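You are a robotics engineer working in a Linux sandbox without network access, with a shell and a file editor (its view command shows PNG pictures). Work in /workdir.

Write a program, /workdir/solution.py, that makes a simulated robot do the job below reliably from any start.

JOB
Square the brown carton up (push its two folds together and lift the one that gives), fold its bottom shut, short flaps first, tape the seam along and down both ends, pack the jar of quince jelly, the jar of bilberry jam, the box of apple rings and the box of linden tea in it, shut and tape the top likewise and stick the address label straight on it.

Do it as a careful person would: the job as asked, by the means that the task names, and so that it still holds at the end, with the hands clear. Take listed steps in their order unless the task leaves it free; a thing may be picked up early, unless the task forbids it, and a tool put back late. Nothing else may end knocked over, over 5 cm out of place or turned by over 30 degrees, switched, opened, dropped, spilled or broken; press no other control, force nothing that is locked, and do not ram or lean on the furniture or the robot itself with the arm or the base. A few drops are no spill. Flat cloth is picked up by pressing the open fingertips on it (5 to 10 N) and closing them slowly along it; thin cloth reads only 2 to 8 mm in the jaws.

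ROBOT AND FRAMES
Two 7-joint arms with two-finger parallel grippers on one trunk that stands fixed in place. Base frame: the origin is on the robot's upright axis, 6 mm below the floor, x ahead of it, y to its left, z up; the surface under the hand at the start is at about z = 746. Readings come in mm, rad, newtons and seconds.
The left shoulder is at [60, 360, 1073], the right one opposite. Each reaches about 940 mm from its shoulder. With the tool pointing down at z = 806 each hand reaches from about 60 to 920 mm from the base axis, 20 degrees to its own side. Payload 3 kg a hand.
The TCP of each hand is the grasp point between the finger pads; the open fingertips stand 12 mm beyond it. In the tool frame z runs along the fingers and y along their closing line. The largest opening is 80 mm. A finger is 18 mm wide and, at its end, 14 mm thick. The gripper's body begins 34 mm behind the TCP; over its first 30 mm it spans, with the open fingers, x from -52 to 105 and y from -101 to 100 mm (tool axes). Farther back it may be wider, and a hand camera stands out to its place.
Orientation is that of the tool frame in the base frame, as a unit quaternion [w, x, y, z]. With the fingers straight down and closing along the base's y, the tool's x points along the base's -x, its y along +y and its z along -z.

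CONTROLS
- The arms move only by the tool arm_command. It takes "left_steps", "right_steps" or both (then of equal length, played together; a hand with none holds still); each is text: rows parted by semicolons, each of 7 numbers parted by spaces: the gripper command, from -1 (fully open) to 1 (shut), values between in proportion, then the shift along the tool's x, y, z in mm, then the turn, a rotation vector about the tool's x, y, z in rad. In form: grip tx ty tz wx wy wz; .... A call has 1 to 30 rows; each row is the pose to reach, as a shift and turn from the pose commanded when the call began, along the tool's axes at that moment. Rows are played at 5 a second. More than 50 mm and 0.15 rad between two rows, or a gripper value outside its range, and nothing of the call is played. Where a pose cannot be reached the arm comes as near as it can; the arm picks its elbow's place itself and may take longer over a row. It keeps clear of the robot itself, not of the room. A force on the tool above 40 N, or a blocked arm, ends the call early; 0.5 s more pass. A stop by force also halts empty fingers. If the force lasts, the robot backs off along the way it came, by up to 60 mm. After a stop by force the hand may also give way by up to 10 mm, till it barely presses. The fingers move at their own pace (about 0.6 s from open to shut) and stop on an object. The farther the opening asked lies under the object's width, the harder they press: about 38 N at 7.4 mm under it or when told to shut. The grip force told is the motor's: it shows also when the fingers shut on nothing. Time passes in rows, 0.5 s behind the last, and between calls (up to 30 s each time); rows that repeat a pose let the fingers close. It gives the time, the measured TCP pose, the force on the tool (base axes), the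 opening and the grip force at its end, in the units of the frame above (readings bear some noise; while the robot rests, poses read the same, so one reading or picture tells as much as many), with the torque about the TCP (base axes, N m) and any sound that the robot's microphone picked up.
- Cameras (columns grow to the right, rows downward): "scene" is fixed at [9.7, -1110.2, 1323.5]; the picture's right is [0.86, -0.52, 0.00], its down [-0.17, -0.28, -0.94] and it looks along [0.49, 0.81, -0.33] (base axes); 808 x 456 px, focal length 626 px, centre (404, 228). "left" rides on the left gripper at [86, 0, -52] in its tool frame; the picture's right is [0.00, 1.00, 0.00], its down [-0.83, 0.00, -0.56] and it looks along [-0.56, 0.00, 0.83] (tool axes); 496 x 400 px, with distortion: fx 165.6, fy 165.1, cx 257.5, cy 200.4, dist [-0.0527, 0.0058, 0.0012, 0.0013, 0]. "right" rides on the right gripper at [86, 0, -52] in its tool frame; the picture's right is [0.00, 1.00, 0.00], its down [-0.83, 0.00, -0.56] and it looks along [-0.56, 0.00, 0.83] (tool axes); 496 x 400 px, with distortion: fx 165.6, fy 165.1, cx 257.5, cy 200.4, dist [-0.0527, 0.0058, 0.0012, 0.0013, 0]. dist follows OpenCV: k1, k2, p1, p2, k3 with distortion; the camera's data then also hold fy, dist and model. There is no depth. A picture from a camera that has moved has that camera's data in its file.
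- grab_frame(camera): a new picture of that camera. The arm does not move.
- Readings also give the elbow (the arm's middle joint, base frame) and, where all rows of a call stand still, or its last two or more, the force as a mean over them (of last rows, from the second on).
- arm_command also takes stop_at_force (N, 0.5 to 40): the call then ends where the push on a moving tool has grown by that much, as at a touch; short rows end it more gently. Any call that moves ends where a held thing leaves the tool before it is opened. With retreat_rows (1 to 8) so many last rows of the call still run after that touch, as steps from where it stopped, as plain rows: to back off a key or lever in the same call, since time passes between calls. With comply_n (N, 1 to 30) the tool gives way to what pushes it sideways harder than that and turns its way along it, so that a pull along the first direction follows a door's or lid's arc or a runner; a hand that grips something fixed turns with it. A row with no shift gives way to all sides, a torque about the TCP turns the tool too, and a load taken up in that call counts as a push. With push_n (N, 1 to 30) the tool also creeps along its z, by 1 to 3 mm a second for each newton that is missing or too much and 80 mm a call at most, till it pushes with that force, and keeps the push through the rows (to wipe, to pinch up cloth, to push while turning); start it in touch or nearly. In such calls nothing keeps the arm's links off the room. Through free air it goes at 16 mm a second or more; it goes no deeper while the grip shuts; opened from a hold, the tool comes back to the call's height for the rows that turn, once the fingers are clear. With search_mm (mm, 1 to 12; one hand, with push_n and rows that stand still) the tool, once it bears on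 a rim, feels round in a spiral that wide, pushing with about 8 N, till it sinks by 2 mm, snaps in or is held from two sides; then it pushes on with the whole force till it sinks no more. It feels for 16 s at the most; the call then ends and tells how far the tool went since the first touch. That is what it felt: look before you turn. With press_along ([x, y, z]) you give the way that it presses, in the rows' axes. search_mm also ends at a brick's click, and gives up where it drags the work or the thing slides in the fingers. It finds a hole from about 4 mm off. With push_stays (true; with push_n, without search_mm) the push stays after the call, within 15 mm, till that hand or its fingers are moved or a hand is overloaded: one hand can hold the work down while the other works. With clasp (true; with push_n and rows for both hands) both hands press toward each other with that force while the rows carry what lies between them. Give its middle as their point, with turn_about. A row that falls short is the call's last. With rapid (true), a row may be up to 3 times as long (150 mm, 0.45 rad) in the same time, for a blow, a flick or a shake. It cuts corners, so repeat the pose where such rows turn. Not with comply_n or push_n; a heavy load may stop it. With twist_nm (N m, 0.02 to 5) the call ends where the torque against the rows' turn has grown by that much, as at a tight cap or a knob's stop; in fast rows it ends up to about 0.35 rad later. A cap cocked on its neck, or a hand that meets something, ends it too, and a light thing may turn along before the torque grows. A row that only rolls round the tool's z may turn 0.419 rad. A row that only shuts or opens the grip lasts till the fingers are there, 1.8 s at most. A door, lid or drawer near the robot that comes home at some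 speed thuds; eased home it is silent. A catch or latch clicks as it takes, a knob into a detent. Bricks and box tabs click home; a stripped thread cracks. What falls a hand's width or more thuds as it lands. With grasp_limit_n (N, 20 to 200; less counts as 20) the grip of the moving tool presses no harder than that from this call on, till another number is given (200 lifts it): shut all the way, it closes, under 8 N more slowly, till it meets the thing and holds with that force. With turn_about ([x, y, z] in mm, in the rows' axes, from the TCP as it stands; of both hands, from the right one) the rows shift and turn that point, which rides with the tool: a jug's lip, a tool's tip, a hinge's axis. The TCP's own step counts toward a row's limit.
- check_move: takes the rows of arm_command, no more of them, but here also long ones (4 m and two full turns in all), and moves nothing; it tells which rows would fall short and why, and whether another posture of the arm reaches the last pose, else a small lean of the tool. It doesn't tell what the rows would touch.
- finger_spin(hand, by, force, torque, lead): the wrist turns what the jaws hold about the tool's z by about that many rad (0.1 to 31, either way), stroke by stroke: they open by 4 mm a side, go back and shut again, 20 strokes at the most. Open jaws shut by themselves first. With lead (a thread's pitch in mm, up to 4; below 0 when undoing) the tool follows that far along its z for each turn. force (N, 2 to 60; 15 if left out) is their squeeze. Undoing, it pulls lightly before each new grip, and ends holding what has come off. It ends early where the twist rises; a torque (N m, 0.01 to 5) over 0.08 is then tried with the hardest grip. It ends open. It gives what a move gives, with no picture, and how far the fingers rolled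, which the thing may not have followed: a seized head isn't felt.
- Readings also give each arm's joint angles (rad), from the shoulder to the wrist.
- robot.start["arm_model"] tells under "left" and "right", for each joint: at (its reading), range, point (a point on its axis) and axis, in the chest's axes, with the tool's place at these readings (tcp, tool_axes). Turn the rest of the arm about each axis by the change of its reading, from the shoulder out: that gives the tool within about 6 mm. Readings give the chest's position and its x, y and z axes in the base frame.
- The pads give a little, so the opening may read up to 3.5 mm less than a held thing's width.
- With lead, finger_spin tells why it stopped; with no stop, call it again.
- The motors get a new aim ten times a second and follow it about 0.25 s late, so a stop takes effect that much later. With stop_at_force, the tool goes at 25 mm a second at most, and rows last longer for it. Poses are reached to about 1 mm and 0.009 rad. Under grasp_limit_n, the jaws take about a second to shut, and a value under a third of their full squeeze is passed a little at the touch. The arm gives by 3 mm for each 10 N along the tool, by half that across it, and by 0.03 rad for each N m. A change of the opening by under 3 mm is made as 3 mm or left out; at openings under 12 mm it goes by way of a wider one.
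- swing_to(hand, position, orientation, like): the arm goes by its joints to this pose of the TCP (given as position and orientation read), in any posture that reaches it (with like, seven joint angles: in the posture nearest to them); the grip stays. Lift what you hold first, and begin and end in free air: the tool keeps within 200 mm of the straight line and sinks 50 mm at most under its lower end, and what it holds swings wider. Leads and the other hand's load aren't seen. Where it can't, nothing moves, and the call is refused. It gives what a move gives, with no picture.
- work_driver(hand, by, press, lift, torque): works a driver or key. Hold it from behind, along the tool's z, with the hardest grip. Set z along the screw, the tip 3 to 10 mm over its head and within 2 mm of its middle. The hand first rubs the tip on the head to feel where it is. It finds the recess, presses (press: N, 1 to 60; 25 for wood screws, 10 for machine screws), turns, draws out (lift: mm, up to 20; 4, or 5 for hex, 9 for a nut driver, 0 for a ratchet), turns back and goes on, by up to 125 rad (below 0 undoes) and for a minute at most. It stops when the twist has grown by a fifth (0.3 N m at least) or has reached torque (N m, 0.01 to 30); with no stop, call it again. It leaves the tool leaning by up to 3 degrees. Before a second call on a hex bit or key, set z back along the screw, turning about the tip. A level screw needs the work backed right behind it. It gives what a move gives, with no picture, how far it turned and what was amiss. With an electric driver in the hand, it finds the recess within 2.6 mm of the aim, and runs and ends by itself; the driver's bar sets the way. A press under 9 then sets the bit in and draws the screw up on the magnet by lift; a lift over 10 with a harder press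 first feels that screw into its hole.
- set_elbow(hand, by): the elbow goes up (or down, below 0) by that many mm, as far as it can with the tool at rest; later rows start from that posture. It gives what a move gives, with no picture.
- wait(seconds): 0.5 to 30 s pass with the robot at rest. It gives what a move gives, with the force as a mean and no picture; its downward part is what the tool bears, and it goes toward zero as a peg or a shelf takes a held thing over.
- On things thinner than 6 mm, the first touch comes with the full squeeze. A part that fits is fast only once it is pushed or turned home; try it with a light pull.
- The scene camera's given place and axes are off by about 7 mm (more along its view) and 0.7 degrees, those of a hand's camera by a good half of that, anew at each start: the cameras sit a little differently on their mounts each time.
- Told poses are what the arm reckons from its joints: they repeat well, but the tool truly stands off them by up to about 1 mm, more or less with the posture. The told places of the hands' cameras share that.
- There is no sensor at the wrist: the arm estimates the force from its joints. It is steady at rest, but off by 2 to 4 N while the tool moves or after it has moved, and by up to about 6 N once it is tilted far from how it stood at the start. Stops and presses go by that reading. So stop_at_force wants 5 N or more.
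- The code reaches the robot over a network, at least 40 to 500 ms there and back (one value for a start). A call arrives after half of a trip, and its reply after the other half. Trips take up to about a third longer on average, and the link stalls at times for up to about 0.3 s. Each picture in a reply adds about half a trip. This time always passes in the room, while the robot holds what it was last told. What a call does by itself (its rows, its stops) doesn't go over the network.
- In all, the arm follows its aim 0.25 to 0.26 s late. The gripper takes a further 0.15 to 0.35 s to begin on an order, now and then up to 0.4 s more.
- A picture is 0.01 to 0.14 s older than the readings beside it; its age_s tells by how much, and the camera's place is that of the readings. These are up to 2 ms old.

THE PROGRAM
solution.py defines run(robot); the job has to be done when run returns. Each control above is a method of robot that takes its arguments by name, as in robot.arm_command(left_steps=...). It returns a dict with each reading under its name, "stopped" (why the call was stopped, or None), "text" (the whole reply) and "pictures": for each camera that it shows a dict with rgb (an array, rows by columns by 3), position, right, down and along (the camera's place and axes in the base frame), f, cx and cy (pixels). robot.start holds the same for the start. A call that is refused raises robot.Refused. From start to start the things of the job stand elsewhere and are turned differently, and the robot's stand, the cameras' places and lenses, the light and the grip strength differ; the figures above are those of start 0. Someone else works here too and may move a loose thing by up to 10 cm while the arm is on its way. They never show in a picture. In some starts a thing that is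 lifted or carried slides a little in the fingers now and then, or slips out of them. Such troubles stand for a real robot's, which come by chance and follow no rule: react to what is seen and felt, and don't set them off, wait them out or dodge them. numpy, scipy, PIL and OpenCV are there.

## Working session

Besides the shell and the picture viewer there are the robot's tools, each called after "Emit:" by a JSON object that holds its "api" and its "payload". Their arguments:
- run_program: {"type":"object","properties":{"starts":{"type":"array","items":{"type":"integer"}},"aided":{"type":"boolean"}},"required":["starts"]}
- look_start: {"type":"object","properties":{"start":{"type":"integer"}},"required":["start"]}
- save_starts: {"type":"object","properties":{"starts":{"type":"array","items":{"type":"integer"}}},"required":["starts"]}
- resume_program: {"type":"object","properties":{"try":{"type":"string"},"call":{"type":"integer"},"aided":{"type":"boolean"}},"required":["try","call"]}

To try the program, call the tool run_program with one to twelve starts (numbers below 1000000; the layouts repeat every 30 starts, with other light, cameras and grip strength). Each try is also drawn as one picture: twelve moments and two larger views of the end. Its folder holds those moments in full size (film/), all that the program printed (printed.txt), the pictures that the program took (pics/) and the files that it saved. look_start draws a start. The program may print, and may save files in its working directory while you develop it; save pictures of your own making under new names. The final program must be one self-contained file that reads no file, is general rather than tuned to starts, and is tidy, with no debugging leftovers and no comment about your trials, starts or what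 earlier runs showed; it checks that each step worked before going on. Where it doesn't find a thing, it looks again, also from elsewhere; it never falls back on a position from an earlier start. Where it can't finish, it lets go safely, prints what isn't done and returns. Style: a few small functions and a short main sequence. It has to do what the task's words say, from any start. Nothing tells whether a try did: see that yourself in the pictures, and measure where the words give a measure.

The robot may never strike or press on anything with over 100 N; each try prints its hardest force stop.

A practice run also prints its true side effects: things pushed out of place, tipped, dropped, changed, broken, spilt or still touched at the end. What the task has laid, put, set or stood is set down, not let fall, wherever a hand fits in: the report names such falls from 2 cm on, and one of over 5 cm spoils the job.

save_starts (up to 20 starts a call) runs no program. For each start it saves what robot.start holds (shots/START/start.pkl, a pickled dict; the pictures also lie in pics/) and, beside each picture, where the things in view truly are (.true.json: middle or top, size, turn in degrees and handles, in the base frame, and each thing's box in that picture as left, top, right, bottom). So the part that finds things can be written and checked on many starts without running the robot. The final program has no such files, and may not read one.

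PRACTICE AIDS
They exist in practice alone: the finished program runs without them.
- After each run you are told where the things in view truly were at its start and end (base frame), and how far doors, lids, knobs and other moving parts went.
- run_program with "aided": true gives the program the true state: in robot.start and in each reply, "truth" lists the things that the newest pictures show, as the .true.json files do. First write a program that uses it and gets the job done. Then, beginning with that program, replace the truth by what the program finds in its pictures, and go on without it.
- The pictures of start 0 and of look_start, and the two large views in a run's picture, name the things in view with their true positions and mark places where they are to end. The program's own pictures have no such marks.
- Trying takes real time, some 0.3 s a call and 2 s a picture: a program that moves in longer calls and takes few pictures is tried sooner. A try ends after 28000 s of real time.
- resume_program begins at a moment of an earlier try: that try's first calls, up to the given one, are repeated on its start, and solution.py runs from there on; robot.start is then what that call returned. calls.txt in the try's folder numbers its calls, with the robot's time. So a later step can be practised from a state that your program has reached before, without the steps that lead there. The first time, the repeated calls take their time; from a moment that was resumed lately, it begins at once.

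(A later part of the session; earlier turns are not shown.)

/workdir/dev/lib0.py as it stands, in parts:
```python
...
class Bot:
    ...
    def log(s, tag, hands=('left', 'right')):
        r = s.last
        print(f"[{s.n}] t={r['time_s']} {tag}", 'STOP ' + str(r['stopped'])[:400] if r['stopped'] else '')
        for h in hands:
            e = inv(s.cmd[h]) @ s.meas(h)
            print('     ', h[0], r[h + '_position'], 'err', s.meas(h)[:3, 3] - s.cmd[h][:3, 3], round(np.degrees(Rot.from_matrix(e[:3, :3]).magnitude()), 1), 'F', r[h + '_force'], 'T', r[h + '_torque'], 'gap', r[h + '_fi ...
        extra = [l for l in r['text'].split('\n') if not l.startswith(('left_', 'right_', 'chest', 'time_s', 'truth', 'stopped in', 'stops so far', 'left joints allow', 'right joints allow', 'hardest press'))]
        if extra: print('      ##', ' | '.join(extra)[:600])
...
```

```bash
cd /workdir && for D in runs/0[7-9]*; do [ -f $D/log.txt ] && grep -A12 'left the tool' $D/log.txt | grep -E 'left the tool|CHECK fallen' | sed -E 's/ e\([^)]*\) F\([^)]*\)//g; s/^\[[0-9]+\] [0-9]+s ([a-z_<>]+>)?([a-z_]+>[a-z_]+):[0-9]+/\2/; s/\((right|left) hand.*//; s/stopped in //; s/heard: //; s/CHECK fallen ([a-z ]+) .*true/ => \1/; s/L\([0-9,-]+\) g80//' | tr '\n' ' ' | sed "s/^\(.\)/$(basename $D | sed 's/_start/:/') \1/;s/$/\n/" ; done | cut -c1-260 | awk -F'[: ]' '!seen[$2 $3]++'
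```

```text
072:58 stow>carry L(322,390,879) g30 ## row 4   => quince jelly ['(324,392,781,-40,0)'] 
074:15 set_down>travel R(560,-384,1071) g24 ## thud | row 7   => apple rings ['(578,-322,765,21,5)'] 
074:16 tape>carry R(715,-524,864) g0 ## row 6   => tape gun ['(719,-535,770,14,0)'] 
074:2 set_down>travel L(430,252,1028) g36 ## thud | row 3   => quince jelly ['(477,304,776,114,98)'] make_room>carry R(372,-290,865) g42 ## row 5   => apple rings ['(370,-287,770,-18,0)'] 
074:25 set_down>travel R(530,-490,808) g0 ## row 23   => tape gun ['(556,-470,772,12,0)'] 
075:21 gun_grip>travel  R(490,-461,1063) g0 ## thud | row 8   => tape gun ['(429,-507,760,121,176)'] 
075:35 gun_grip>travel  R(646,-391,1004) g0 ## row 4   => tape gun ['(638,-437,762,41,0)'] set_down>travel R(645,-392,1041) g0 ## thud | row 16   => tape gun ['(740,-419,762,0,0)'] 
075:52 make_room>carry R(533,-299,877) g32 ## row 5   => bilberry jam ['(534,-300,772,-97,0)'] tape>carry R(585,-461,866) g0 ## row 6   => tape gun ['(598,-470,769,1,0)'] gun_grip>travel  R(591,-459,1068) g0 ## thud | row 6   => tape gun ['(550,-553,768,79,176
075:57 make_room>carry R(741,-323,857) g22 ## row 4   => apple rings ['(742,-322,765,-145,0)'] 
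075:59 stow>carry L(660,361,871) g41 ## row 6   => linden tea ['(664,356,759,92,0)'] deliver>travel R(761,-151,1063) g10 ## thud | row 4   => bilberry jam ['(659,-303,767,-144,90)'] 
080:52 trial>carry R(680,-166,866) g0 ## row 6   => tape gun ['(709,-151,779,-1,10)'] 
082:52 deliver>travel L(542,91,1070) g35 ## thud, thud | row 12   => linden tea ['(587,223,758,-138,0)'] 
082:63 tape>carry R(392,-424,837) g0 ## row 4   => tape gun ['(418,-416,766,-10,0)'] deliver>travel L(760,220,1048) g24 ## thud | row 4   => quince jelly ['(778,287,763,44,98)'] 
086:57 stow>carry R(780,-400,849) g38 ## row 5   => apple rings ['(779,-398,765,-86,0)'] 
086:63 stow>carry L(498,452,867) g42 ## thud | row 7   => linden tea ['(503,457,755,68,0)'] 
086:86 lay_tape>gun_grip R(557,-330,1098) g0 ## row 7   => tape gun ['(489,-290,776,13,176)'] 
090:86 turn_gun_over>travel  R(439,-285,1078) g0 ## thud | row 7   => tape gun ['(439,-240,776,9,174)'] 
091:59 make_room>carry L(527,307,871) g41 ## row 7   => linden tea ['(523,304,759,133,0)'] tape>carry R(651,-415,828) g0 ## row 4   => tape gun ['(681,-396,770,3,0)'] set_down>travel R(657,-415,982) g0 ## thud | row 10  RETRY tape_top: row 10  
091:86 stow>carry L(519,400,839) g20 ## row 4   => linden tea ['(520,400,767,179,0)'] 
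091:89 tape>carry R(658,-414,844) g0 ## row 5   => tape gun ['(689,-401,766,5,0)'] 
091:91 make_room>carry R(477,-364,878) g20 ## row 6   => bilberry jam ['(459,-306,765,21,86)'] stow>carry R(600,-419,836) g45 ## row 4   => apple rings ['(599,-418,757,-106,0)'] 
091:92 stow>carry R(779,-419,854) g39 ## row 5   => apple rings ['(778,-417,765,-73,0)'] 
092:59 attempt>trial R(744,117,1059) g0 ## thud | row 7  
094:89 make_room>carry R(462,-288,872) g42 ## thud | row 7   => apple rings ['(459,-288,757,-100,0)']  => apple rings ['(466,-386,757,-99,0)'] 
094:97 tape>carry R(529,-392,867) g0 ## row 7   => tape gun ['(553,-364,771,1,0)'] 
094:99 set_down>travel R(481,-512,846) g0 ## thud | row 22   => tape gun ['(496,-510,780,22,90)'] 
```

```bash
cd /workdir; wc -l src/*.py; cat src/b_shapes.py src/f_poses.py src/g_plan.py
```

```text
   87 src/a_geo.py
   93 src/b_shapes.py
  192 src/c_vision.py
  182 src/d_arms.py
  173 src/e_bench.py
   83 src/f_poses.py
  298 src/g_plan.py
  176 src/h_carton.py
   99 src/i_tape.py
   56 src/j_pack.py
   87 src/k_label.py
   38 src/z_main.py
 1564 total
# ------------------------------------------------------------------ what things look like

# log(R/G), log(G/B) and log brightness, relative to the gripper's white shell
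COLOURS = {'table': (-.21, -.15, -.45), 'card': (.23, .41, -.45), 'gold': (.18, .85, -.3), 'white': (0, .03, .1),
           'green': (-.2, .42, -.35), 'black': (-.05, -.04, -1.3), 'blue': (-.48, -.44, -.6), 'tape': (.42, .74, -.5),
           'glare': (.02, .47, .32)}
BROWN, GOLD = ('card', 'tape'), ('gold', 'glare')

HALF_LENGTH, HALF_WIDTH, WALL, FLAP, CARD = 120, 85, 101, 86.5, 4
BOTTOM_RIM, TOP_RIM = FLAP + WALL, CARD + WALL  # heights of the upper hinges, with the bottom up or the top up


class Part:
    """A convex piece of a thing, in a frame that stands on the table."""

    def __init__(self, colours, corners):
        self.colours, self.corners = colours, corners
        self.faces = np.unique(ConvexHull(corners).equations.round(3), axis=0)

    def distance(self, points):
        return (points @ self.faces[:, :3].T + self.faces[:, 3]).max(-1)


def block(colours, depth, width, low, high):
    return Part(colours, grid((-depth / 2, depth / 2), (-width / 2, width / 2), (low, high)))


def posed(parts, pose):
    return [Part(part.colours, apply(pose, part.corners)) for part in parts]


def jar(lid, filling=()):
    return [Part((), disc(0, 0, 26, 0, 48)), Part(filling, disc(0, 0, 23, 4, 42)), Part(lid, disc(0, 0, 22, 52, 62))]


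def box(colours, depth, width, height):
    return [block(colours, depth, width, 0, height), block(('white',), .76 * depth, .66 * width, height - 1, height)]


def skewed(part, across, angle):
    """The carton's shape where it stands out of square by an angle."""
    lever = (part.corners - part.corners.mean(0)) @ across
    return [Part(part.colours, part.corners - np.outer(lever, Y) * sin(angle))]


HANDLE = Part(('blue',), grid((-153, -20), (-27.5, -5.5), (14, 44)))
ROLL, HUB = Part(BROWN, disc(38, 9.5, 53, 5, 53)), Part(('blue',), disc(38, 9.5, 37, 53, 55))
NOSE = Part(('black', *BROWN), disc(142.5, -51.5, 11, 4, 54))
SIDE_PLATE = Part(('white',), np.array([(x, y, z) for x, y in ((-39, -31), (-39, 21), (63, 22), (143, -45), (137, -56))
                                        for z in (0, 3)]))
SHAPES = {
    'feeder': [block((), 114, 76, 0, 75), Part(('black',), grid((-33, 85), (-60, 60), (0, 72))),
               block(('white',), 114, 76, 74, 75)],
    'tape gun': [HANDLE, ROLL, HUB, NOSE],
    'leaflet': [Part(('white',), np.vstack([grid((0, 3), (-210, 210), (0,)), grid((182,), (-210, 210), (265,))]))],
    'apple rings': box(('green',), 85, 52, 40),
    'linden tea': box((*GOLD, 'card'), 75, 48, 36),
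    'quince jelly': jar(GOLD),
    'bilberry jam': jar(('white',)),
}
FLAT = [Part(BROWN, np.vstack([grid((-134, 134), (202,), (0, 8)), grid((-137, 137), (33, -205.5), (0, 13))]))]
TUBE = [skewed(block(BROWN, 274, 246, 0, 178), Z, angle) for angle in range(0, 16, 3)]
ON_FLAPS = [skewed(block(BROWN, 177, 244, 0, 273), X, angle) for angle in range(0, 16, 3)]
BOTTOM_UP = skewed(block(BROWN, 177, 246, 0, BOTTOM_RIM + 1), X, 2)
OPEN = skewed(block(BROWN, 177, 246, 0, 189), X, -2)
TOP_UP = skewed(block(BROWN, 177, 246, 0, TOP_RIM + 1), X, -2)
LABEL = [block(('white',), 114, 76, -1, 0)]
GUN_IN_HAND = posed(SHAPES['tape gun'], turn(X, -90))
LEAFLET_FOOT = [Part(('white',), grid((0, 30), (-210, 210), (0, 1)))]
FORMS = [TUBE, ON_FLAPS]
BOXES, JARS = ('apple rings', 'linden tea'), ('quince jelly', 'bilberry jam')
GOODS, FIXED = BOXES + JARS, ('feeder', 'tape gun', 'leaflet')
ON_SIDE = shift(-31, 0, 26) @ turn(Y, 90)
UPSIDE_DOWN = shift(z=27) @ turn(Y, -4) @ turn(X, 180) @ shift(z=-29)
GUN_ON_EDGE = [posed([HANDLE, ROLL, NOSE], shift(z=height) @ turn(Y, pitch) @ turn(X, 90) @ shift(-38, -9.5, -29))
               for height, pitch in ((60, -7), (53, -160))]
TUMBLED = {
    'apple rings': [[block(('green', 'white'), a, b, 0, c)] for a, b, c in ((85, 52, 40), (85, 40, 52), (52, 40, 85))],
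    'linden tea': [[block((*GOLD, 'white'), a, b, 0, c)] for a, b, c in ((75, 48, 36), (75, 36, 48), (48, 36, 75))],
    'quince jelly': [posed(jar(GOLD, ('white', *BROWN)), ON_SIDE)],
    'bilberry jam': [posed(jar(('white',), ('white', 'black')), ON_SIDE)],
    'tape gun': [posed([HANDLE, ROLL, NOSE, SIDE_PLATE], UPSIDE_DOWN), *GUN_ON_EDGE],
}


def hand_parts(gap):
    """The corners of the fingers, the body, the camera and the wrist, in the tool's frame."""
    fingers = [np.vstack([grid((-9, 9), (s * gap / 2, s * (gap / 2 + 14)), (12,)),
                          grid((-11, 11), (s * gap / 2, s * (gap / 2 + 26)), (-14, -34))]) for s in (1, -1)]
    return fingers + [grid((-32, 32), (-101, 101), (-34, -100)), grid((-52, -32), (-35, 35), (-40, -100)),
                      grid((66, 105), (-20, 20), (-34, -72)), grid((-50, 50), (-50, 50), (-100, -260))]


# ------------------------------------------------------------------ hand poses at the carton
# The carton's frame stands on the table under its middle, with y along its length.

FLAT_TO_TUBE = shift(y=HALF_WIDTH)
GUN_GRIP = shift(-30, -17, 25) @ turn(Y, -15) @ DOWN
BEHIND_PLATE = [shift(-51, -17, 27) @ turn(Y, 8) @ turn(Z, roll) for roll in (0, 180)]
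SECOND_GRIP = shift(-80, -17, 26) @ turn(Y, -20) @ turn(Z, 180) @ DOWN
ON_LYING_LID = [shift(30, 0, 27) @ turn(Y, tilt) @ turn(Z, yaw) @ DOWN for tilt, yaw in ((22, 180), (47, 0))]
ROLLER = np.array([142.5, -51.5, 29])
LABEL_PLACE = level(40, 0, TOP_RIM + CARD, -90)


def fold_push(hand, angle, depth=0):
    """The fingertips' edge in the notch of a fold, with the short walls at an angle. The left fold stays down."""
    if hand == 'left':
        lean = np.interp(angle, (20, 50, 92), (12, 15, 38))
        height = 18 * sin(lean) + np.interp(lean, (12, 26, 38), (0, 2.5, 8.5))
        return tips((0, HALF_LENGTH + CARD * sin(angle) - depth * cos(angle), height), aim(hand, lean, 90), -9)
    radius = 2 * HALF_WIDTH - depth
    return tips((0, -HALF_LENGTH - radius * cos(angle), CARD + radius * sin(angle)), aim(hand, 6, 90), -9)


def fold_side(hand):
    """The same fingertips on the table, just outside the flat carton's fold."""
    return shift(0, SIDE[hand] * 12, -8 * (hand == 'right')) @ fold_push(hand, 2)


def flap_tuck(angle):
    """The left fingertips on the lying carton's left bottom flap."""
    point = -46.5 - 55 * cos(angle) - CARD * sin(angle), HALF_LENGTH - 55 * sin(angle) + CARD * cos(angle), 103
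    return tips(point, turn(Z, angle / 2) @ aim('left', 80, -90))


def clasp(hand, height, roll, off=0):
    """Open fingertips on an end wall, rolled about the carton's length, with the wrist raised."""
    tilt = 14 * cos(roll)
    point = 0, SIDE[hand] * (HALF_LENGTH + off + 7 * abs(sin(tilt))), 0
    return shift(z=height) @ turn(Y, roll) @ tips(point, aim(hand, 90 - tilt, -90))


def on_flap(hinge, angle, radius):
    """Distance from the carton's middle and height over the hinge of a spot on a flap's outer face."""
    return hinge - radius * sin(angle) + CARD * cos(angle), radius * cos(angle) + CARD * sin(angle)


def edge_press(hand, angle, depth):
    """Shut fingers on the free edge of the short flap on the hand's side."""
    along, height = on_flap(HALF_LENGTH - 2 * cos(angle), angle, FLAP - 2 * sin(angle))
    return tips((-2, SIDE[hand] * along, height - CARD - depth), aim(hand, pitch=22), -9)


def short_press(hand, angle):
    """The right hand from the side on its short flap, or the open left one from above, at last astride both."""
    if hand == 'left':
        along, height = on_flap(HALF_LENGTH, angle, 78)
        return tips((2, along, height - CARD), aim(hand, np.interp(angle, (72, 92), (15, 0)), pitch=22), -9, 42)
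    along, height = on_flap(HALF_LENGTH - 5, min(angle + 5, 88), 30)
    return tips((-87, -along, height - CARD), aim(hand, 80, -90), -9)


def long_pinch(hand, angle, off=0):
    """A hand from the side round the end of a long flap: the right has the near one, the left the far one."""
    pose = shift(-HALF_WIDTH) @ turn(Y, angle) @ shift(-2, -110 - off, 72) @ aim('right', 80, -90)
    return turn(Z, 90 + 90 * SIDE[hand]) @ pose


def long_press(hand, angle, rise=0):
    """Shut fingers from above on the same long flap."""
    across, height = on_flap(HALF_WIDTH, angle, 68)
    orientation = aim('right', 20 if hand == 'right' else 0, 90)
    return turn(Z, 90 + 90 * SIDE[hand]) @ tips((-across, -95, height + rise), orientation, 9, -12)


def label_pinch(swivel=0, tilt=0):
    """The left hand from the side round a corner of the label, in the label's frame. A tilt dips the free edge."""
    return tips((-48, 22, 0), turn(X, -tilt) @ turn(Z, swivel) @ aim('left', 59))


def gun_at(along, height, pitch, grip=GUN_GRIP):
    """The right hand with the gun's roller over the seam (along x), the gun's nose pitched down."""
    return shift(along, 0, height) @ turn(Y, pitch) @ turn(X, 90) @ shift(*-ROLLER) @ grip


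# ------------------------------------------------------------------ where to work

# The places (x, y, yaw) of the carton at which the arms can do each part of the work, and the ideal one.
# For taping they lie on an arc about the right shoulder, where neither the wrist nor the elbow comes to its end.
PLACES = {'squaring': ([(x, y, yaw) for x, y, yaw in grid(range(435, 631, 15), range(-80, 141, 15), range(-18, 19, 3))
                        if x - max(6 * yaw, -3 * yaw) > 430], (530, 50, 0)),
          'folding': (grid(range(440, 601, 10), range(-90, 61, 10), (0,)), (510, 0, 0)),
          'taping': ([(60 + r * cos(a), r * sin(a) - 360, a + 54) for r in range(620, 671, 10) for a in range(34, 58)],
                     (510, 90, 99))}


def filled(corners, spacing):
    """Points that fill the box round some corners."""
    return grid(*(np.linspace(low, high, int((high - low) / spacing) + 2)
                  for low, high in zip(corners.min(0), corners.max(0))))


def hand_cloud(poses, gap=80, spacing=35):
    points = np.vstack([filled(part, spacing) for part in hand_parts(gap)])
    return np.vstack([apply(pose, points) for pose in poses])


def thinned(*clouds):
    points = np.vstack(clouds)
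    return points[np.unique((points / 30).round(), axis=0, return_index=True)[1]]


def spaces():
    """The space that each part of the work takes up, as points in the carton's frame."""
    squaring = [*both(fold_side).values(), fold_push('left', 92), flap_tuck(80), *both(clasp, 105, -45, 25).values()]
    folding = [pose for poses in (both(clasp, 104, -180, 25), both(clasp, 86, 0, 25),
                                  both(long_pinch, 70, frame=shift(z=WALL))) for pose in poses.values()]
    labelling = [turn(Z, 90) @ above(LABEL_PLACE, 18) @ label_pinch(tilt=9)]
    taping = [level(0, 0, TOP_RIM + CARD, -90) @ gun_at(*place) for place in (TO_FAR_END[-1], CUT[0], CUT[-1])]
    gun = apply(inv(GUN_GRIP), np.vstack([part.corners for part in SHAPES['tape gun']]))
    return {'squaring': thinned(apply(inv(FLAT_TO_TUBE), filled(FLAT[0].corners, 30)), hand_cloud(squaring)),
            'folding': thinned(*(disc(0, 0, r, 10, 100) for r in (50, 100, 152)), hand_cloud(folding + labelling)),
            'taping': thinned(filled(TOP_UP[0].corners, 30), *(apply(pose, gun) for pose in taping), hand_cloud(taping))}


def choose_spot(bench, space, places, ideal):
    """The place near the ideal one that keeps a space clear of what stays put, with the carton well on the table."""
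    def cost(place):
        spot = level(*place[:2], bench.top, place[2])
        room = bench.room(apply(spot, space), FIXED).min()
        tight = max(0, 25 - room) + 3 * max(0, 8 - room) + 2 * max(0, 115 - bench.inset(spot[:3, 3]))
        return tight + norm(np.subtract(place, ideal) * (1, 1, 6)) / 12
    x, y, yaw = min(places, key=cost)
    return level(x, y, bench.top, yaw)


def slide_path(bench, start, goal):
    """Poses that take the flat carton to a goal, by the way that keeps it farthest from what stays put."""
    sheet = filled(FLAT[0].corners, 30)[::2]
    spin = wrap(yaw_of(goal) - yaw_of(start))

    def path(x, y, part):
        via = shift(x, y) @ start @ turn(Z, part * spin)
        return [between(a, b, t) for a, b in ((start, via), (via, goal)) for t in np.linspace(1 / 6, 1, 6)]

    def cost(poses):
        room = bench.room(np.array([apply(pose, sheet) for pose in poses]), FIXED).min(1)
        middles = np.array([start, *poses])[:, :3, 3]
        return (np.sum(np.maximum(0, 20 - room) ** 2) + np.sum(np.maximum(0, 100 - bench.inset(middles)) ** 2)
                + norm(np.diff(middles, axis=0), axis=1).sum())
    return min((path(*via) for via in grid(range(-120, 81, 40), range(-120, 121, 40), (0, .5))), key=cost)


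def plan(bench):
    """Choose where to square, fold and tape the carton. Gives the points that have to be clear for that."""
    space = spaces()
    bench.spots = {work: choose_spot(bench, space[work], *PLACES[work]) for work in space}
    start = bench.at['carton']
    path = [start] + slide_path(bench, start, bench.spots['squaring'] @ inv(FLAT_TO_TUBE))
    return np.vstack([*(apply(bench.spots[work], space[work]) for work in space),
                      thinned(*(apply(pose, filled(FLAT[0].corners, 30)) for pose in path)),
                      hand_cloud([bench.at['tape gun'] @ GUN_GRIP])])


# ------------------------------------------------------------------ carrying the goods


def size_of(bench, name):
    return np.ptp(np.vstack([part.corners for part in bench.shapes[name]]), axis=0)


def width_of(bench, name):
    """How wide a thing is where it is gripped."""
    return 22 if name == 'tape gun' else 44 if name in JARS else size_of(bench, name)[1]


def grip_room(bench, name, grip):
    """The least distance of the open hand at a grip from any other thing, the table or a wall beside it."""
    points = hand_cloud([grip, above(grip, 60)], width_of(bench, name) + 20, 20)
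    sideways = bench.inset(points * Y + bench.table.corners.mean(0) * X)
    return np.min([bench.room(points, set(bench.at) - {name}), points[:, 2] - bench.top + 8, sideways + 80])


def grip_cost(bench, name, grip):
    """Near zero for a grip that is easy to reach, shuts level and leaves room to every other thing."""
    hand, room = bench.hand_for[name], grip_room(bench, name, grip)
    return (max(strain(hand, grip), strain(hand, grip @ DRAWN_BACK)) + abs(twist_of(hand, grip) - 20) / 90
            + 50 * abs(grip[2, 1]) + max(0, 15 - room) + 10 * max(0, 7 - room))


def grips_on(bench, name):
    """The grips on the gun's handle, on a jar's lid or across a box. A lying or hemmed-in jar is taken aslant."""
    if name == 'tape gun':
        grips = [UPSIDE_DOWN @ grip for grip in BEHIND_PLATE] if bench.overturned(name) else [shift(4) @ GUN_GRIP]
    elif bench.overturned(name):
        grips = ON_LYING_LID
    else:
        yaws = range(0, 360, 15 if name in JARS else 180)
        grips = [level(0, 0, size_of(bench, name)[2] - 5, yaw) @ DOWN for yaw in yaws]
    if name in JARS and all(grip_room(bench, name, bench.at[name] @ grip) < 4 for grip in grips):
        to_foot = shift(-40 if bench.overturned(name) else 0)
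        grips = [to_foot @ grip @ turn(Y, tilt) for grip in grips for tilt in (-44, -22, 22, 44)]
    return [eased(bench.hand_for[name], bench.at[name] @ grip) for grip in grips]


def choose_grip(bench, name):
    return min(grips_on(bench, name), key=lambda grip: grip_cost(bench, name, grip))


def drag_clear(bench, name, grip):
    """Drag a thing under the shut fingertips to where there is room for a grip."""
    arms, hand, start = bench.arms, bench.hand_for[name], bench.at[name]
    body = apply(start, filled(bench.shapes[name][0].corners, 25))

    def cost(way):
        room = bench.room(body + np.linspace(way / 6, way, 6)[:, None], set(bench.at) - {name}).min(1)
        tight = np.maximum(0, 6 - room).sum() + max(0, 50 - bench.inset(start[:3, 3] + way))
        return 5 * tight + grip_cost(bench, name, shift(*way) @ grip) + norm(way) / 10
    way = shift(*min(grid(range(-140, 141, 20), range(-140, 141, 20), (0,)), key=cost))
    press = min((start @ tips((0, 0, size_of(bench, name)[2]), turn(Z, yaw) @ DOWN) for yaw in range(0, 360, 30)),
                key=lambda pose: grip_cost(bench, name, pose))
    arms.opening[hand] = 0
    bench.travel({hand: above(press, 12)}, 150)
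    arms.lead(hand, press, speed=10)
    press = arms.bear([hand], 2.5)[hand]
    arms.feel(hand, way @ press)
    arms.lead(hand, above(way @ press, 60), speed=50)
    bench.at[name] = way @ start


def tip_gun(bench):
    """Lay the gun over by its roll where it stands on edge: onto its side plate, if there is room."""
    arms, gun = bench.arms, bench.at['tape gun']

    def room(side):
        points = apply(gun, grid(range(-150, 151, 50), side * np.arange(80, 241, 40), (20,)))
        return min(*bench.room(points, set(bench.at) - {'tape gun'}), *bench.inset(points) + 150, 10 + side)
    side = max((1, -1), key=room)
    foot = gun @ shift(y=side * 28)
    grip = min((gun @ level(0, 0, 97, yaw) @ DOWN for yaw in (0, 180)), key=lambda pose: strain('right', pose))
    bench.travel({'right': above(grip, 60)})
    arms.feel('right', grip)
    arms.grip(['right'], 0)
    arms.lead('right', *(foot @ turn(X, -side * angle) @ inv(foot) @ grip for angle in (17, 34, 50)), spin=20)
    arms.let_go(['right'])
    bench.find_lost('tape gun')


def close_in(bench, name):
    """Come down round a thing and shut the fingers; the gun's handle is slid along till its roll bears on them."""
    arms, hand, width = bench.arms, bench.hand_for[name], width_of(bench, name)
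    back = shift(*bench.at[name][:3, 0] * (0 if name in GOODS else -16))
    arms.opening[hand] = width + 20
    bench.travel({hand: above(back @ choose_grip(bench, name), 45)}, 130)
    if name in GOODS and not bench.in_place(name, bench.look([hand]), within=6):
        raise Blocked(f'the {name} has moved')
    grip = min(grips_on(bench, name), key=lambda pose: apart(pose, arms.aimed[hand]))
    arms.feel(hand, back @ grip)
    if name not in GOODS:
        arms.grip([hand], width + 8)
        arms.lead(hand, grip, speed=25)
    arms.grip([hand], 0, 20 if name in GOODS else 200)
    if not -5 < arms.gap(hand) - width < (10 if name in JARS else 5):
        raise Blocked(f'the {name} is not between the fingers')
    return grip


def take(bench, name):
    """Grip a thing, wherever it has got to meanwhile. Gives the grip."""
    arms, hand = bench.arms, bench.hand_for[name]
    for _ in range(6):
        arms.opening[hand] = 80
        if bench.shapes[name] in GUN_ON_EDGE:
            tip_gun(bench)
            continue
        bench.approach(name, lambda: {hand: above(choose_grip(bench, name), 85)})
        grip = choose_grip(bench, name)
        try:
            if name not in BOXES or grip_room(bench, name, grip) > 4:
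                return close_in(bench, name)
            drag_clear(bench, name, grip)
        except Blocked:
            arms.let_go([hand])
            bench.locate(name)
    raise Failed(f'the {name} could not be gripped')


def set_down(bench, name, held, place, hand):
    """Stand a held thing on the table and let go of it."""
    grip = place @ inv(held)
    bench.travel({hand: above(grip, 40)})
    bench.arms.feel(hand, grip, 20)
    bench.arms.let_go([hand])
    bench.at[name] = place


def parking_place(bench, name, held):
    """A place for a held thing near by, well on the table and out of the way."""
    start = bench.at[name]
    places = grid(range(280, 960, 20), SIDE[bench.hand_for[name]] * np.arange(0, 700, 20), (bench.top,))
    others, inset = bench.room(places + Z * 10, set(bench.at) - {name}), bench.inset(places)
    reach = norm((places - SHOULDERS[bench.hand_for[name]])[:, :2], axis=1)
    cost = (4 * np.maximum(0, 75 - KDTree(bench.busy).query(places + Z * 45)[0]) + np.maximum(0, 85 - others)
            + 4 * np.maximum(0, 40 - inset) + np.maximum(0, 150 - inset) / 4 + np.maximum(0, reach - 720)
            + norm(places - start[:3, 3], axis=1) / 30)
    options = [(cost[i] + abs(spin) / 40, level(*places[i], yaw_of(start) + spin))
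               for i in np.argsort(cost)[:80:2] for spin in range(-180, 180, 30)]
    grips = [inv(held), ON_LYING_LID[0]] if bench.overturned(name) else [inv(held)]
    return min(options, key=lambda one: one[0] + 2 * sum(grip_cost(bench, name, one[1] @ grip) for grip in grips))[1]


def turn_gun_over(bench, held):
    """Pass the overturned gun to the left hand, which takes it from the other side and lays it down."""
    arms, name = bench.arms, 'tape gun'
    space = thinned(*(filled(part.corners, 30) for part in SHAPES[name]), hand_cloud([SECOND_GRIP]))

    def cost(place):
        room = bench.room(apply(place, space), set(bench.at) - {name}).min()
        return strain('left', place @ SECOND_GRIP) - min(room, bench.inset(place[:3, 3]) - 40)
    places = grid(range(400, 701, 30), range(-330, -119, 30), (bench.top,), range(-20, 101, 20))
    place = min((level(*place) for place in places), key=cost)
    hanging = shift(*place[:2, 3], bench.top + 260) @ turn(Y, 90) @ turn(X, -90)
    bench.travel({'right': hanging @ inv(held), 'left': hanging @ SECOND_GRIP @ shift(z=-90)})
    arms.lead('left', hanging @ SECOND_GRIP, speed=50)
    arms.grip(['left'], 0)
    if abs(arms.gap('left') - width_of(bench, name)) > 5:
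        arms.let_go(['left'])
        raise Failed('the left hand has missed the gun')
    arms.let_go(['right'])
    bench.shapes[name] = SHAPES[name]
    arms.lead('right', shift(y=-150) @ arms.aimed['right'])
    bench.home(['right'], 560)
    set_down(bench, name, inv(SECOND_GRIP), place, 'left')
    bench.home(['left'])


def carry(bench, name, use=None):
    """Pick a thing up for use(held), with held its pose in the hand, or else to set it aside. The gun is put back.

    What slips is fetched again, and what had to be taken askew is set down for a fresh grip before it is used.
    """
    arms, hand, origin = bench.arms, bench.hand_for[name], None
    for _ in range(7):
        grip = take(bench, name)
        held = inv(grip) @ bench.at[name]
        origin = bench.at[name] if origin is None else origin
        try:
            arms.lead(hand, above(grip, 100), speed=100)
            if bench.overturned(name) and name not in JARS:
                turn_gun_over(bench, held @ UPSIDE_DOWN)
                continue
            if bench.overturned(name):
                if inv(held)[0, 3] > 0:
                    bench.shapes[name], held = SHAPES[name], held @ ON_SIDE
            elif use and name not in GOODS:
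                use(held)
                use = None
            elif use and held[2, 2] < -cos(3):
                return use(held)
            set_down(bench, name, held, parking_place(bench, name, held) if name in GOODS else origin, hand)
            if not use:
                return
        except Slipped:
            arms.opening = dict.fromkeys(SIDE, 80)
            bench.at[name] = level(*arms.pose(hand)[:2, 3], bench.top, yaw_of(arms.pose(hand) @ held))
            bench.find_lost(name)
        except Failed:
            bench.home()
            set_down(bench, name, held, origin, hand)
            raise
    raise Failed(f'the {name} keeps slipping')


def make_room(bench):
    """Set aside the goods that stand where the work is to be done, or nearly out of reach."""
    bench.busy = plan(bench)
    for name in sorted(GOODS, key=lambda name: -size_of(bench, name)[2]):
        if bench.room(bench.busy, [name]).min() < 18 or stretch(bench.hand_for[name], choose_grip(bench, name)) > 680:
            bench.home()
            carry(bench, name)
            bench.locate(name)
```

```bash
cd /workdir; cat src/e_bench.py src/j_pack.py src/z_main.py
```

```text
# ------------------------------------------------------------------ the table and what stands on it

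# Places of the left hand's camera (x, y, z), with the hand's twist and pitch; the right hand mirrors them.
SURVEY = [(500, 190, 1150, 0, -9), (420, 200, 1150, 0, -48), (500, 450, 1150, 0, -19),
          (560, 420, 1150, 90, -24), (640, 330, 1150, 170, -19), (600, 230, 1150, 90, 0)]


class Bench:
    """What is known of the table and the things on it."""

    def __init__(self, robot):
        self.arms = Arms(robot)
        self.mounts = dict.fromkeys(SIDE, np.eye(4))
        self.shapes = {**SHAPES, 'carton': FLAT}
        self.at, self.spots, self.hand_for = {}, {}, {'feeder': 'left', 'tape gun': 'right'}
        self.top, self.table, self.busy = self.arms.pose('left')[2, 3] - 330, None, None

    def look(self, hands=SIDE):
        return [View(hand, self.arms.robot.grab_frame(camera=hand)['pictures'][hand], self.arms.gap(hand),
                     self.mounts[hand]) for hand in hands]

    def look_around(self):
        views = []
        for x, y, z, twist, pitch in SURVEY:
            self.arms.move({hand: shift(x, side * y, z) @ aim(hand, 0, twist, pitch) @ shift(*-CAMERA[:3, 3])
                            for hand, side in SIDE.items()})
            views += self.look()
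        return views

    def travel(self, goals, height=330):
        self.arms.travel(goals, self.top + height)

    def home(self, hands=SIDE, out=290):
        """Take the hands up and aside, into an easy posture."""
        height = max(330, size_of(self, 'carton')[2] + 170)
        goals = {hand: shift(470, SIDE[hand] * out, self.top + height) @ DOWN for hand in hands}
        if 'left forearm leant' in self.arms.reply['text']:
            self.arms.call('set_elbow', hand='left', by=300)
        with suppress(Unreachable):
            self.travel(goals, height)
        for hand in hands:
            self.arms.swing(hand, goals[hand])

    def inset(self, points):
        """How far points lie inside the table's edge."""
        return -self.table.distance(points * (1, 1, 0))

    def room(self, points, names):
        """The distance of each point from the nearest of the named things."""
        return np.min([part.distance(apply(inv(self.at[name]), points))
                       for name in names for part in self.shapes[name]], 0, initial=1e3)

    def search(self, name, form, views, free_height=False):
        """Find a thing round where it was last, or anywhere on the table. Gives its pose and how well it fits."""
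        def vacant(points):
            return (self.inset(points) > -30) & (self.room(points + Z * 30, set(self.at) - {name}) > 12)
        last = self.at.get(name, shift(650))
        reach = (360, 360) if name in self.at else (520, 820)
        candidates = scan(LEAFLET_FOOT if name == 'leaflet' else form, views, (*last[:2, 3], self.top), reach, vacant)
        if name not in ('tape gun', 'feeder', *JARS):
            candidates = [(pose @ turn(Z, 180 * (pose[:3, 0] @ last[:3, 0] < 0)), score) for pose, score in candidates]
        return best_fit(form, views, candidates, free_height)

    def forms(self, name):
        """The shapes that a thing may have now."""
        return next((forms for forms in FORMS if self.shapes[name] in forms), [self.shapes[name]])

    def in_place(self, name, views, within=15):
        """Whether the views show a thing near where it was; if so, its pose and form are brought up to date."""
        def best_form(start):
            return max(((*fit(form, views, start), form) for form in self.forms(name)), key=lambda found: found[1])
        pose, quality, form = best_form(self.at[name])
        if quality < .7:
            elsewhere = best_form(self.search(name, self.shapes[name], views)[0])
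            if elsewhere[1] > quality + .1 * (quality > .38):
                pose, quality, form = elsewhere
        off = apart(pose, self.at[name], 0)
        if quality < (.38 if off > 6 else .28) - .05 * (name == 'tape gun') or off > within:
            return False
        self.at[name], self.shapes[name] = pose, form
        return True

    def unmoved(self, name, hands=SIDE):
        """A quick check that tolerates a poor view and changes nothing."""
        pose, quality = fit(self.shapes[name], self.look(hands), self.at[name])
        return quality > .25 and apart(pose, self.at[name], 0) < 13

    def locate(self, name):
        """Find a thing with the hands out of the way."""
        self.home()
        if not self.in_place(name, self.look([self.hand_for[name]] if name in self.hand_for else SIDE), within=60):
            self.find_lost(name)
        return self.at[name]

    def expect(self, form, pose):
        """See that the carton has taken a new form; if not, it counts as having the old one still."""
        old, self.shapes['carton'], self.at['carton'] = self.shapes['carton'], form, pose
        try:
            self.locate('carton')
        except Failed:
            self.shapes['carton'] = old
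            raise

    def find_lost(self, name):
        """Look from many places for a thing that has been moved or has fallen, whichever side it lies on."""
        self.home()
        views = [view for view in self.look() + self.look_around() if view.hand == self.hand_for.get(name, view.hand)]
        self.home()
        if name in TUMBLED:
            found = [(*self.search(name, form, views), form) for form in [SHAPES[name], *TUMBLED[name]]]
            pose, quality, form = max(found, key=lambda one: one[1] + .13 * (one is found[0]))
            if quality > .27:
                self.at[name], self.shapes[name] = pose, form
                return
        if not self.in_place(name, views, within=350):
            raise Failed(f'the {name} is not to be seen')

    def overturned(self, name):
        return name not in BOXES and self.shapes[name] is not SHAPES[name]

    def approach(self, name, hover, height=330):
        """Bring hands to hover(), a dict of poses, and follow the thing if it has been moved meanwhile."""
        for _ in range(3):
            self.travel(hover(), height)
            if self.in_place(name, self.look(hover())):
                return self.at[name]
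            self.find_lost(name)
        raise Failed(f'the {name} is not where it seems to be')


def find_table(bench, views):
    """The table's rough height is where the views agree on its colour."""
    plane = grid(range(100, 1300, 8), range(-900, 900, 8), (0,)).reshape(150, -1, 3)
    shares = {z: share(views, ('table',), plane + Z * z) for z in range(690, 800, 6)}
    bench.top = min(shares, key=lambda z: np.sum(shares[z] * (1 - shares[z])))
    patches = cv2.connectedComponents(np.uint8(shares[bench.top] > .7))[1]
    large = (np.bincount(patches.ravel()) > 800)[patches] & (patches > 0)
    corners = cv2.boxPoints(cv2.minAreaRect(plane[large][:, :2].astype(np.float32)))
    bench.table = Part((), np.array([(x, y, z) for x, y in corners for z in (-1e3, 1e3)]))


def slots_on_left(flat, views):
    """Whether the dark slots between the flaps lie left of the flat carton's middle."""
    def brightness(side):
        lines = grid([*range(-120, -60, 5), *range(65, 125, 5)], side * np.arange(22, 46), (12,)).reshape(24, 24, 3)
        pixels = [view.project(apply(flat, lines)) for view in views]
        across = sum(sample(view.smooth[..., 0], spots).mean(0) for view, spots in zip(views, pixels)
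                     if sample(view.free, spots).min() > .99)
        return np.min(across) / (np.max(across) + 1)
    return brightness(1) < brightness(-1)


def survey(bench):
    """Calibrate the hands' cameras, and find the table and everything on it."""
    bench.mounts, bench.at = dict.fromkeys(SIDE, np.eye(4)), {}
    views = bench.look() + bench.look_around()
    bench.mounts = calibrate(views)
    for view in views:
        view.pose = view.pose @ bench.mounts[view.hand]
    find_table(bench, views)
    for name, form in bench.shapes.items():
        bench.at[name], _ = bench.search(name, form, views, free_height=True)
    bench.top = np.median([bench.at[name][2, 3] for name in (*GOODS, 'feeder', 'tape gun')]) - .5
    for name, pose in bench.at.items():
        bench.at[name], quality = fit(bench.shapes[name], views, above(pose, bench.top - pose[2, 3]))
        if quality < .35:
            raise Failed(f'the {name} is not to be seen')
    if not slots_on_left(bench.at['carton'], views):
        bench.at['carton'] = bench.at['carton'] @ turn(Z, 180)
    for pair in (BOXES, JARS):
        bench.hand_for.update(zip(sorted(pair, key=lambda name: -bench.at[name][1, 3]), SIDE))


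# ------------------------------------------------------------------ packing


def stow(bench, name, place):
    """Carry one of the goods into the open carton, where place(hand) gives the hand's pose but for its height."""
    arms, hand = bench.arms, bench.hand_for[name]

    def deliver(held):
        def goal():
            pose = bench.at['carton'] @ place(hand)
            lowest = apply(pose @ held, bench.shapes[name][0].corners)[:, 2].min()
            return above(pose, bench.top + CARD + 2 - lowest)
        bench.travel({hand: above(goal(), 260)})
        if not bench.unmoved('carton'):
            bench.locate('carton')
            bench.travel({hand: above(goal(), 260)})
        arms.lead(hand, above(goal(), 190), above(goal(), 130), speed=90)
        arms.feel(hand, goal(), 20)
    carry(bench, name, deliver)
    del bench.at[name]
    arms.grip([hand], arms.gap(hand) + 16)
    arms.lead(hand, above(arms.aimed[hand], 28), speed=50)


def pack_box(bench, name):
    """Set a box down with its edge on the far short flap, and push it on to that end of the carton."""
    arms = bench.arms
    stow(bench, name, lambda hand: shift(26, -24 * SIDE[hand]) @ aim(hand, 13))
    hand = bench.hand_for[name]

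    def reach(along, height, lean):
        return bench.at['carton'] @ shift(26, along * SIDE[hand], height) @ aim(hand, lean)
    clear = size_of(bench, name)[2] + 32
    arms.lead(hand, reach(17, clear, -6), speed=50, spin=20)
    arms.grip([hand], 0)
    arms.lead(hand, reach(17, 44, -6), reach(-13, 44, 0), speed=30)
    for gap in (15, 30, 45):
        arms.grip([hand], gap)
    arms.lead(hand, reach(0, 50, 0), reach(0, 220, 0), speed=90)


def pack_jar(bench, name):
    """Stand a jar between the boxes."""
    stow(bench, name, lambda hand: turn(Z, 180 * JARS.index(name)) @ shift(31) @ aim(hand, pitch=-4))
    hand = bench.hand_for[name]
    bench.arms.lead(hand, above(bench.arms.aimed[hand], 140), speed=90)


def pack(bench):
    for name in (*BOXES[::-1], *JARS):
        if name in bench.at:
            bench.locate('carton')
            (pack_box if name in BOXES else pack_jar)(bench, name)
    bench.home()


# ------------------------------------------------------------------ the job

STEPS = [survey, make_room, square_up, stand_up, fold_bottom, tape_bottom, turn_over, pack, fold_top, tape_top,
         stick_label, press_label]


def clear_hands(bench):
    """Let go of everything; what a hand carries is first lowered till it stands."""
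    arms = bench.arms
    for hand in SIDE:
        with suppress(Failed):
            if arms.gap(hand) > 15 and arms.reply[hand + '_finger_force'] > 8:
                arms.feel(hand, above(arms.aimed[hand], bench.top + 20 - arms.aimed[hand][2, 3]))
        with suppress(Failed):
            arms.let_go([hand])
    with suppress(Failed):
        bench.home()


def attempt(bench, act):
    """Do a step, and try again with the hands cleared if it fails. Tells whether it is done."""
    for _ in range(3):
        try:
            act(bench)
            return True
        except Failed as failure:
            print(f'{act.__name__}: {failure}')
        clear_hands(bench)
    return False


def run(robot):
    bench = Bench(robot)
    for index, act in enumerate(STEPS):
        if not attempt(bench, act):
            print('Not done:', ', '.join(rest.__name__.replace('_', ' ') for rest in STEPS[index:]))
            return
    print('The carton is packed, taped and labelled.')
```

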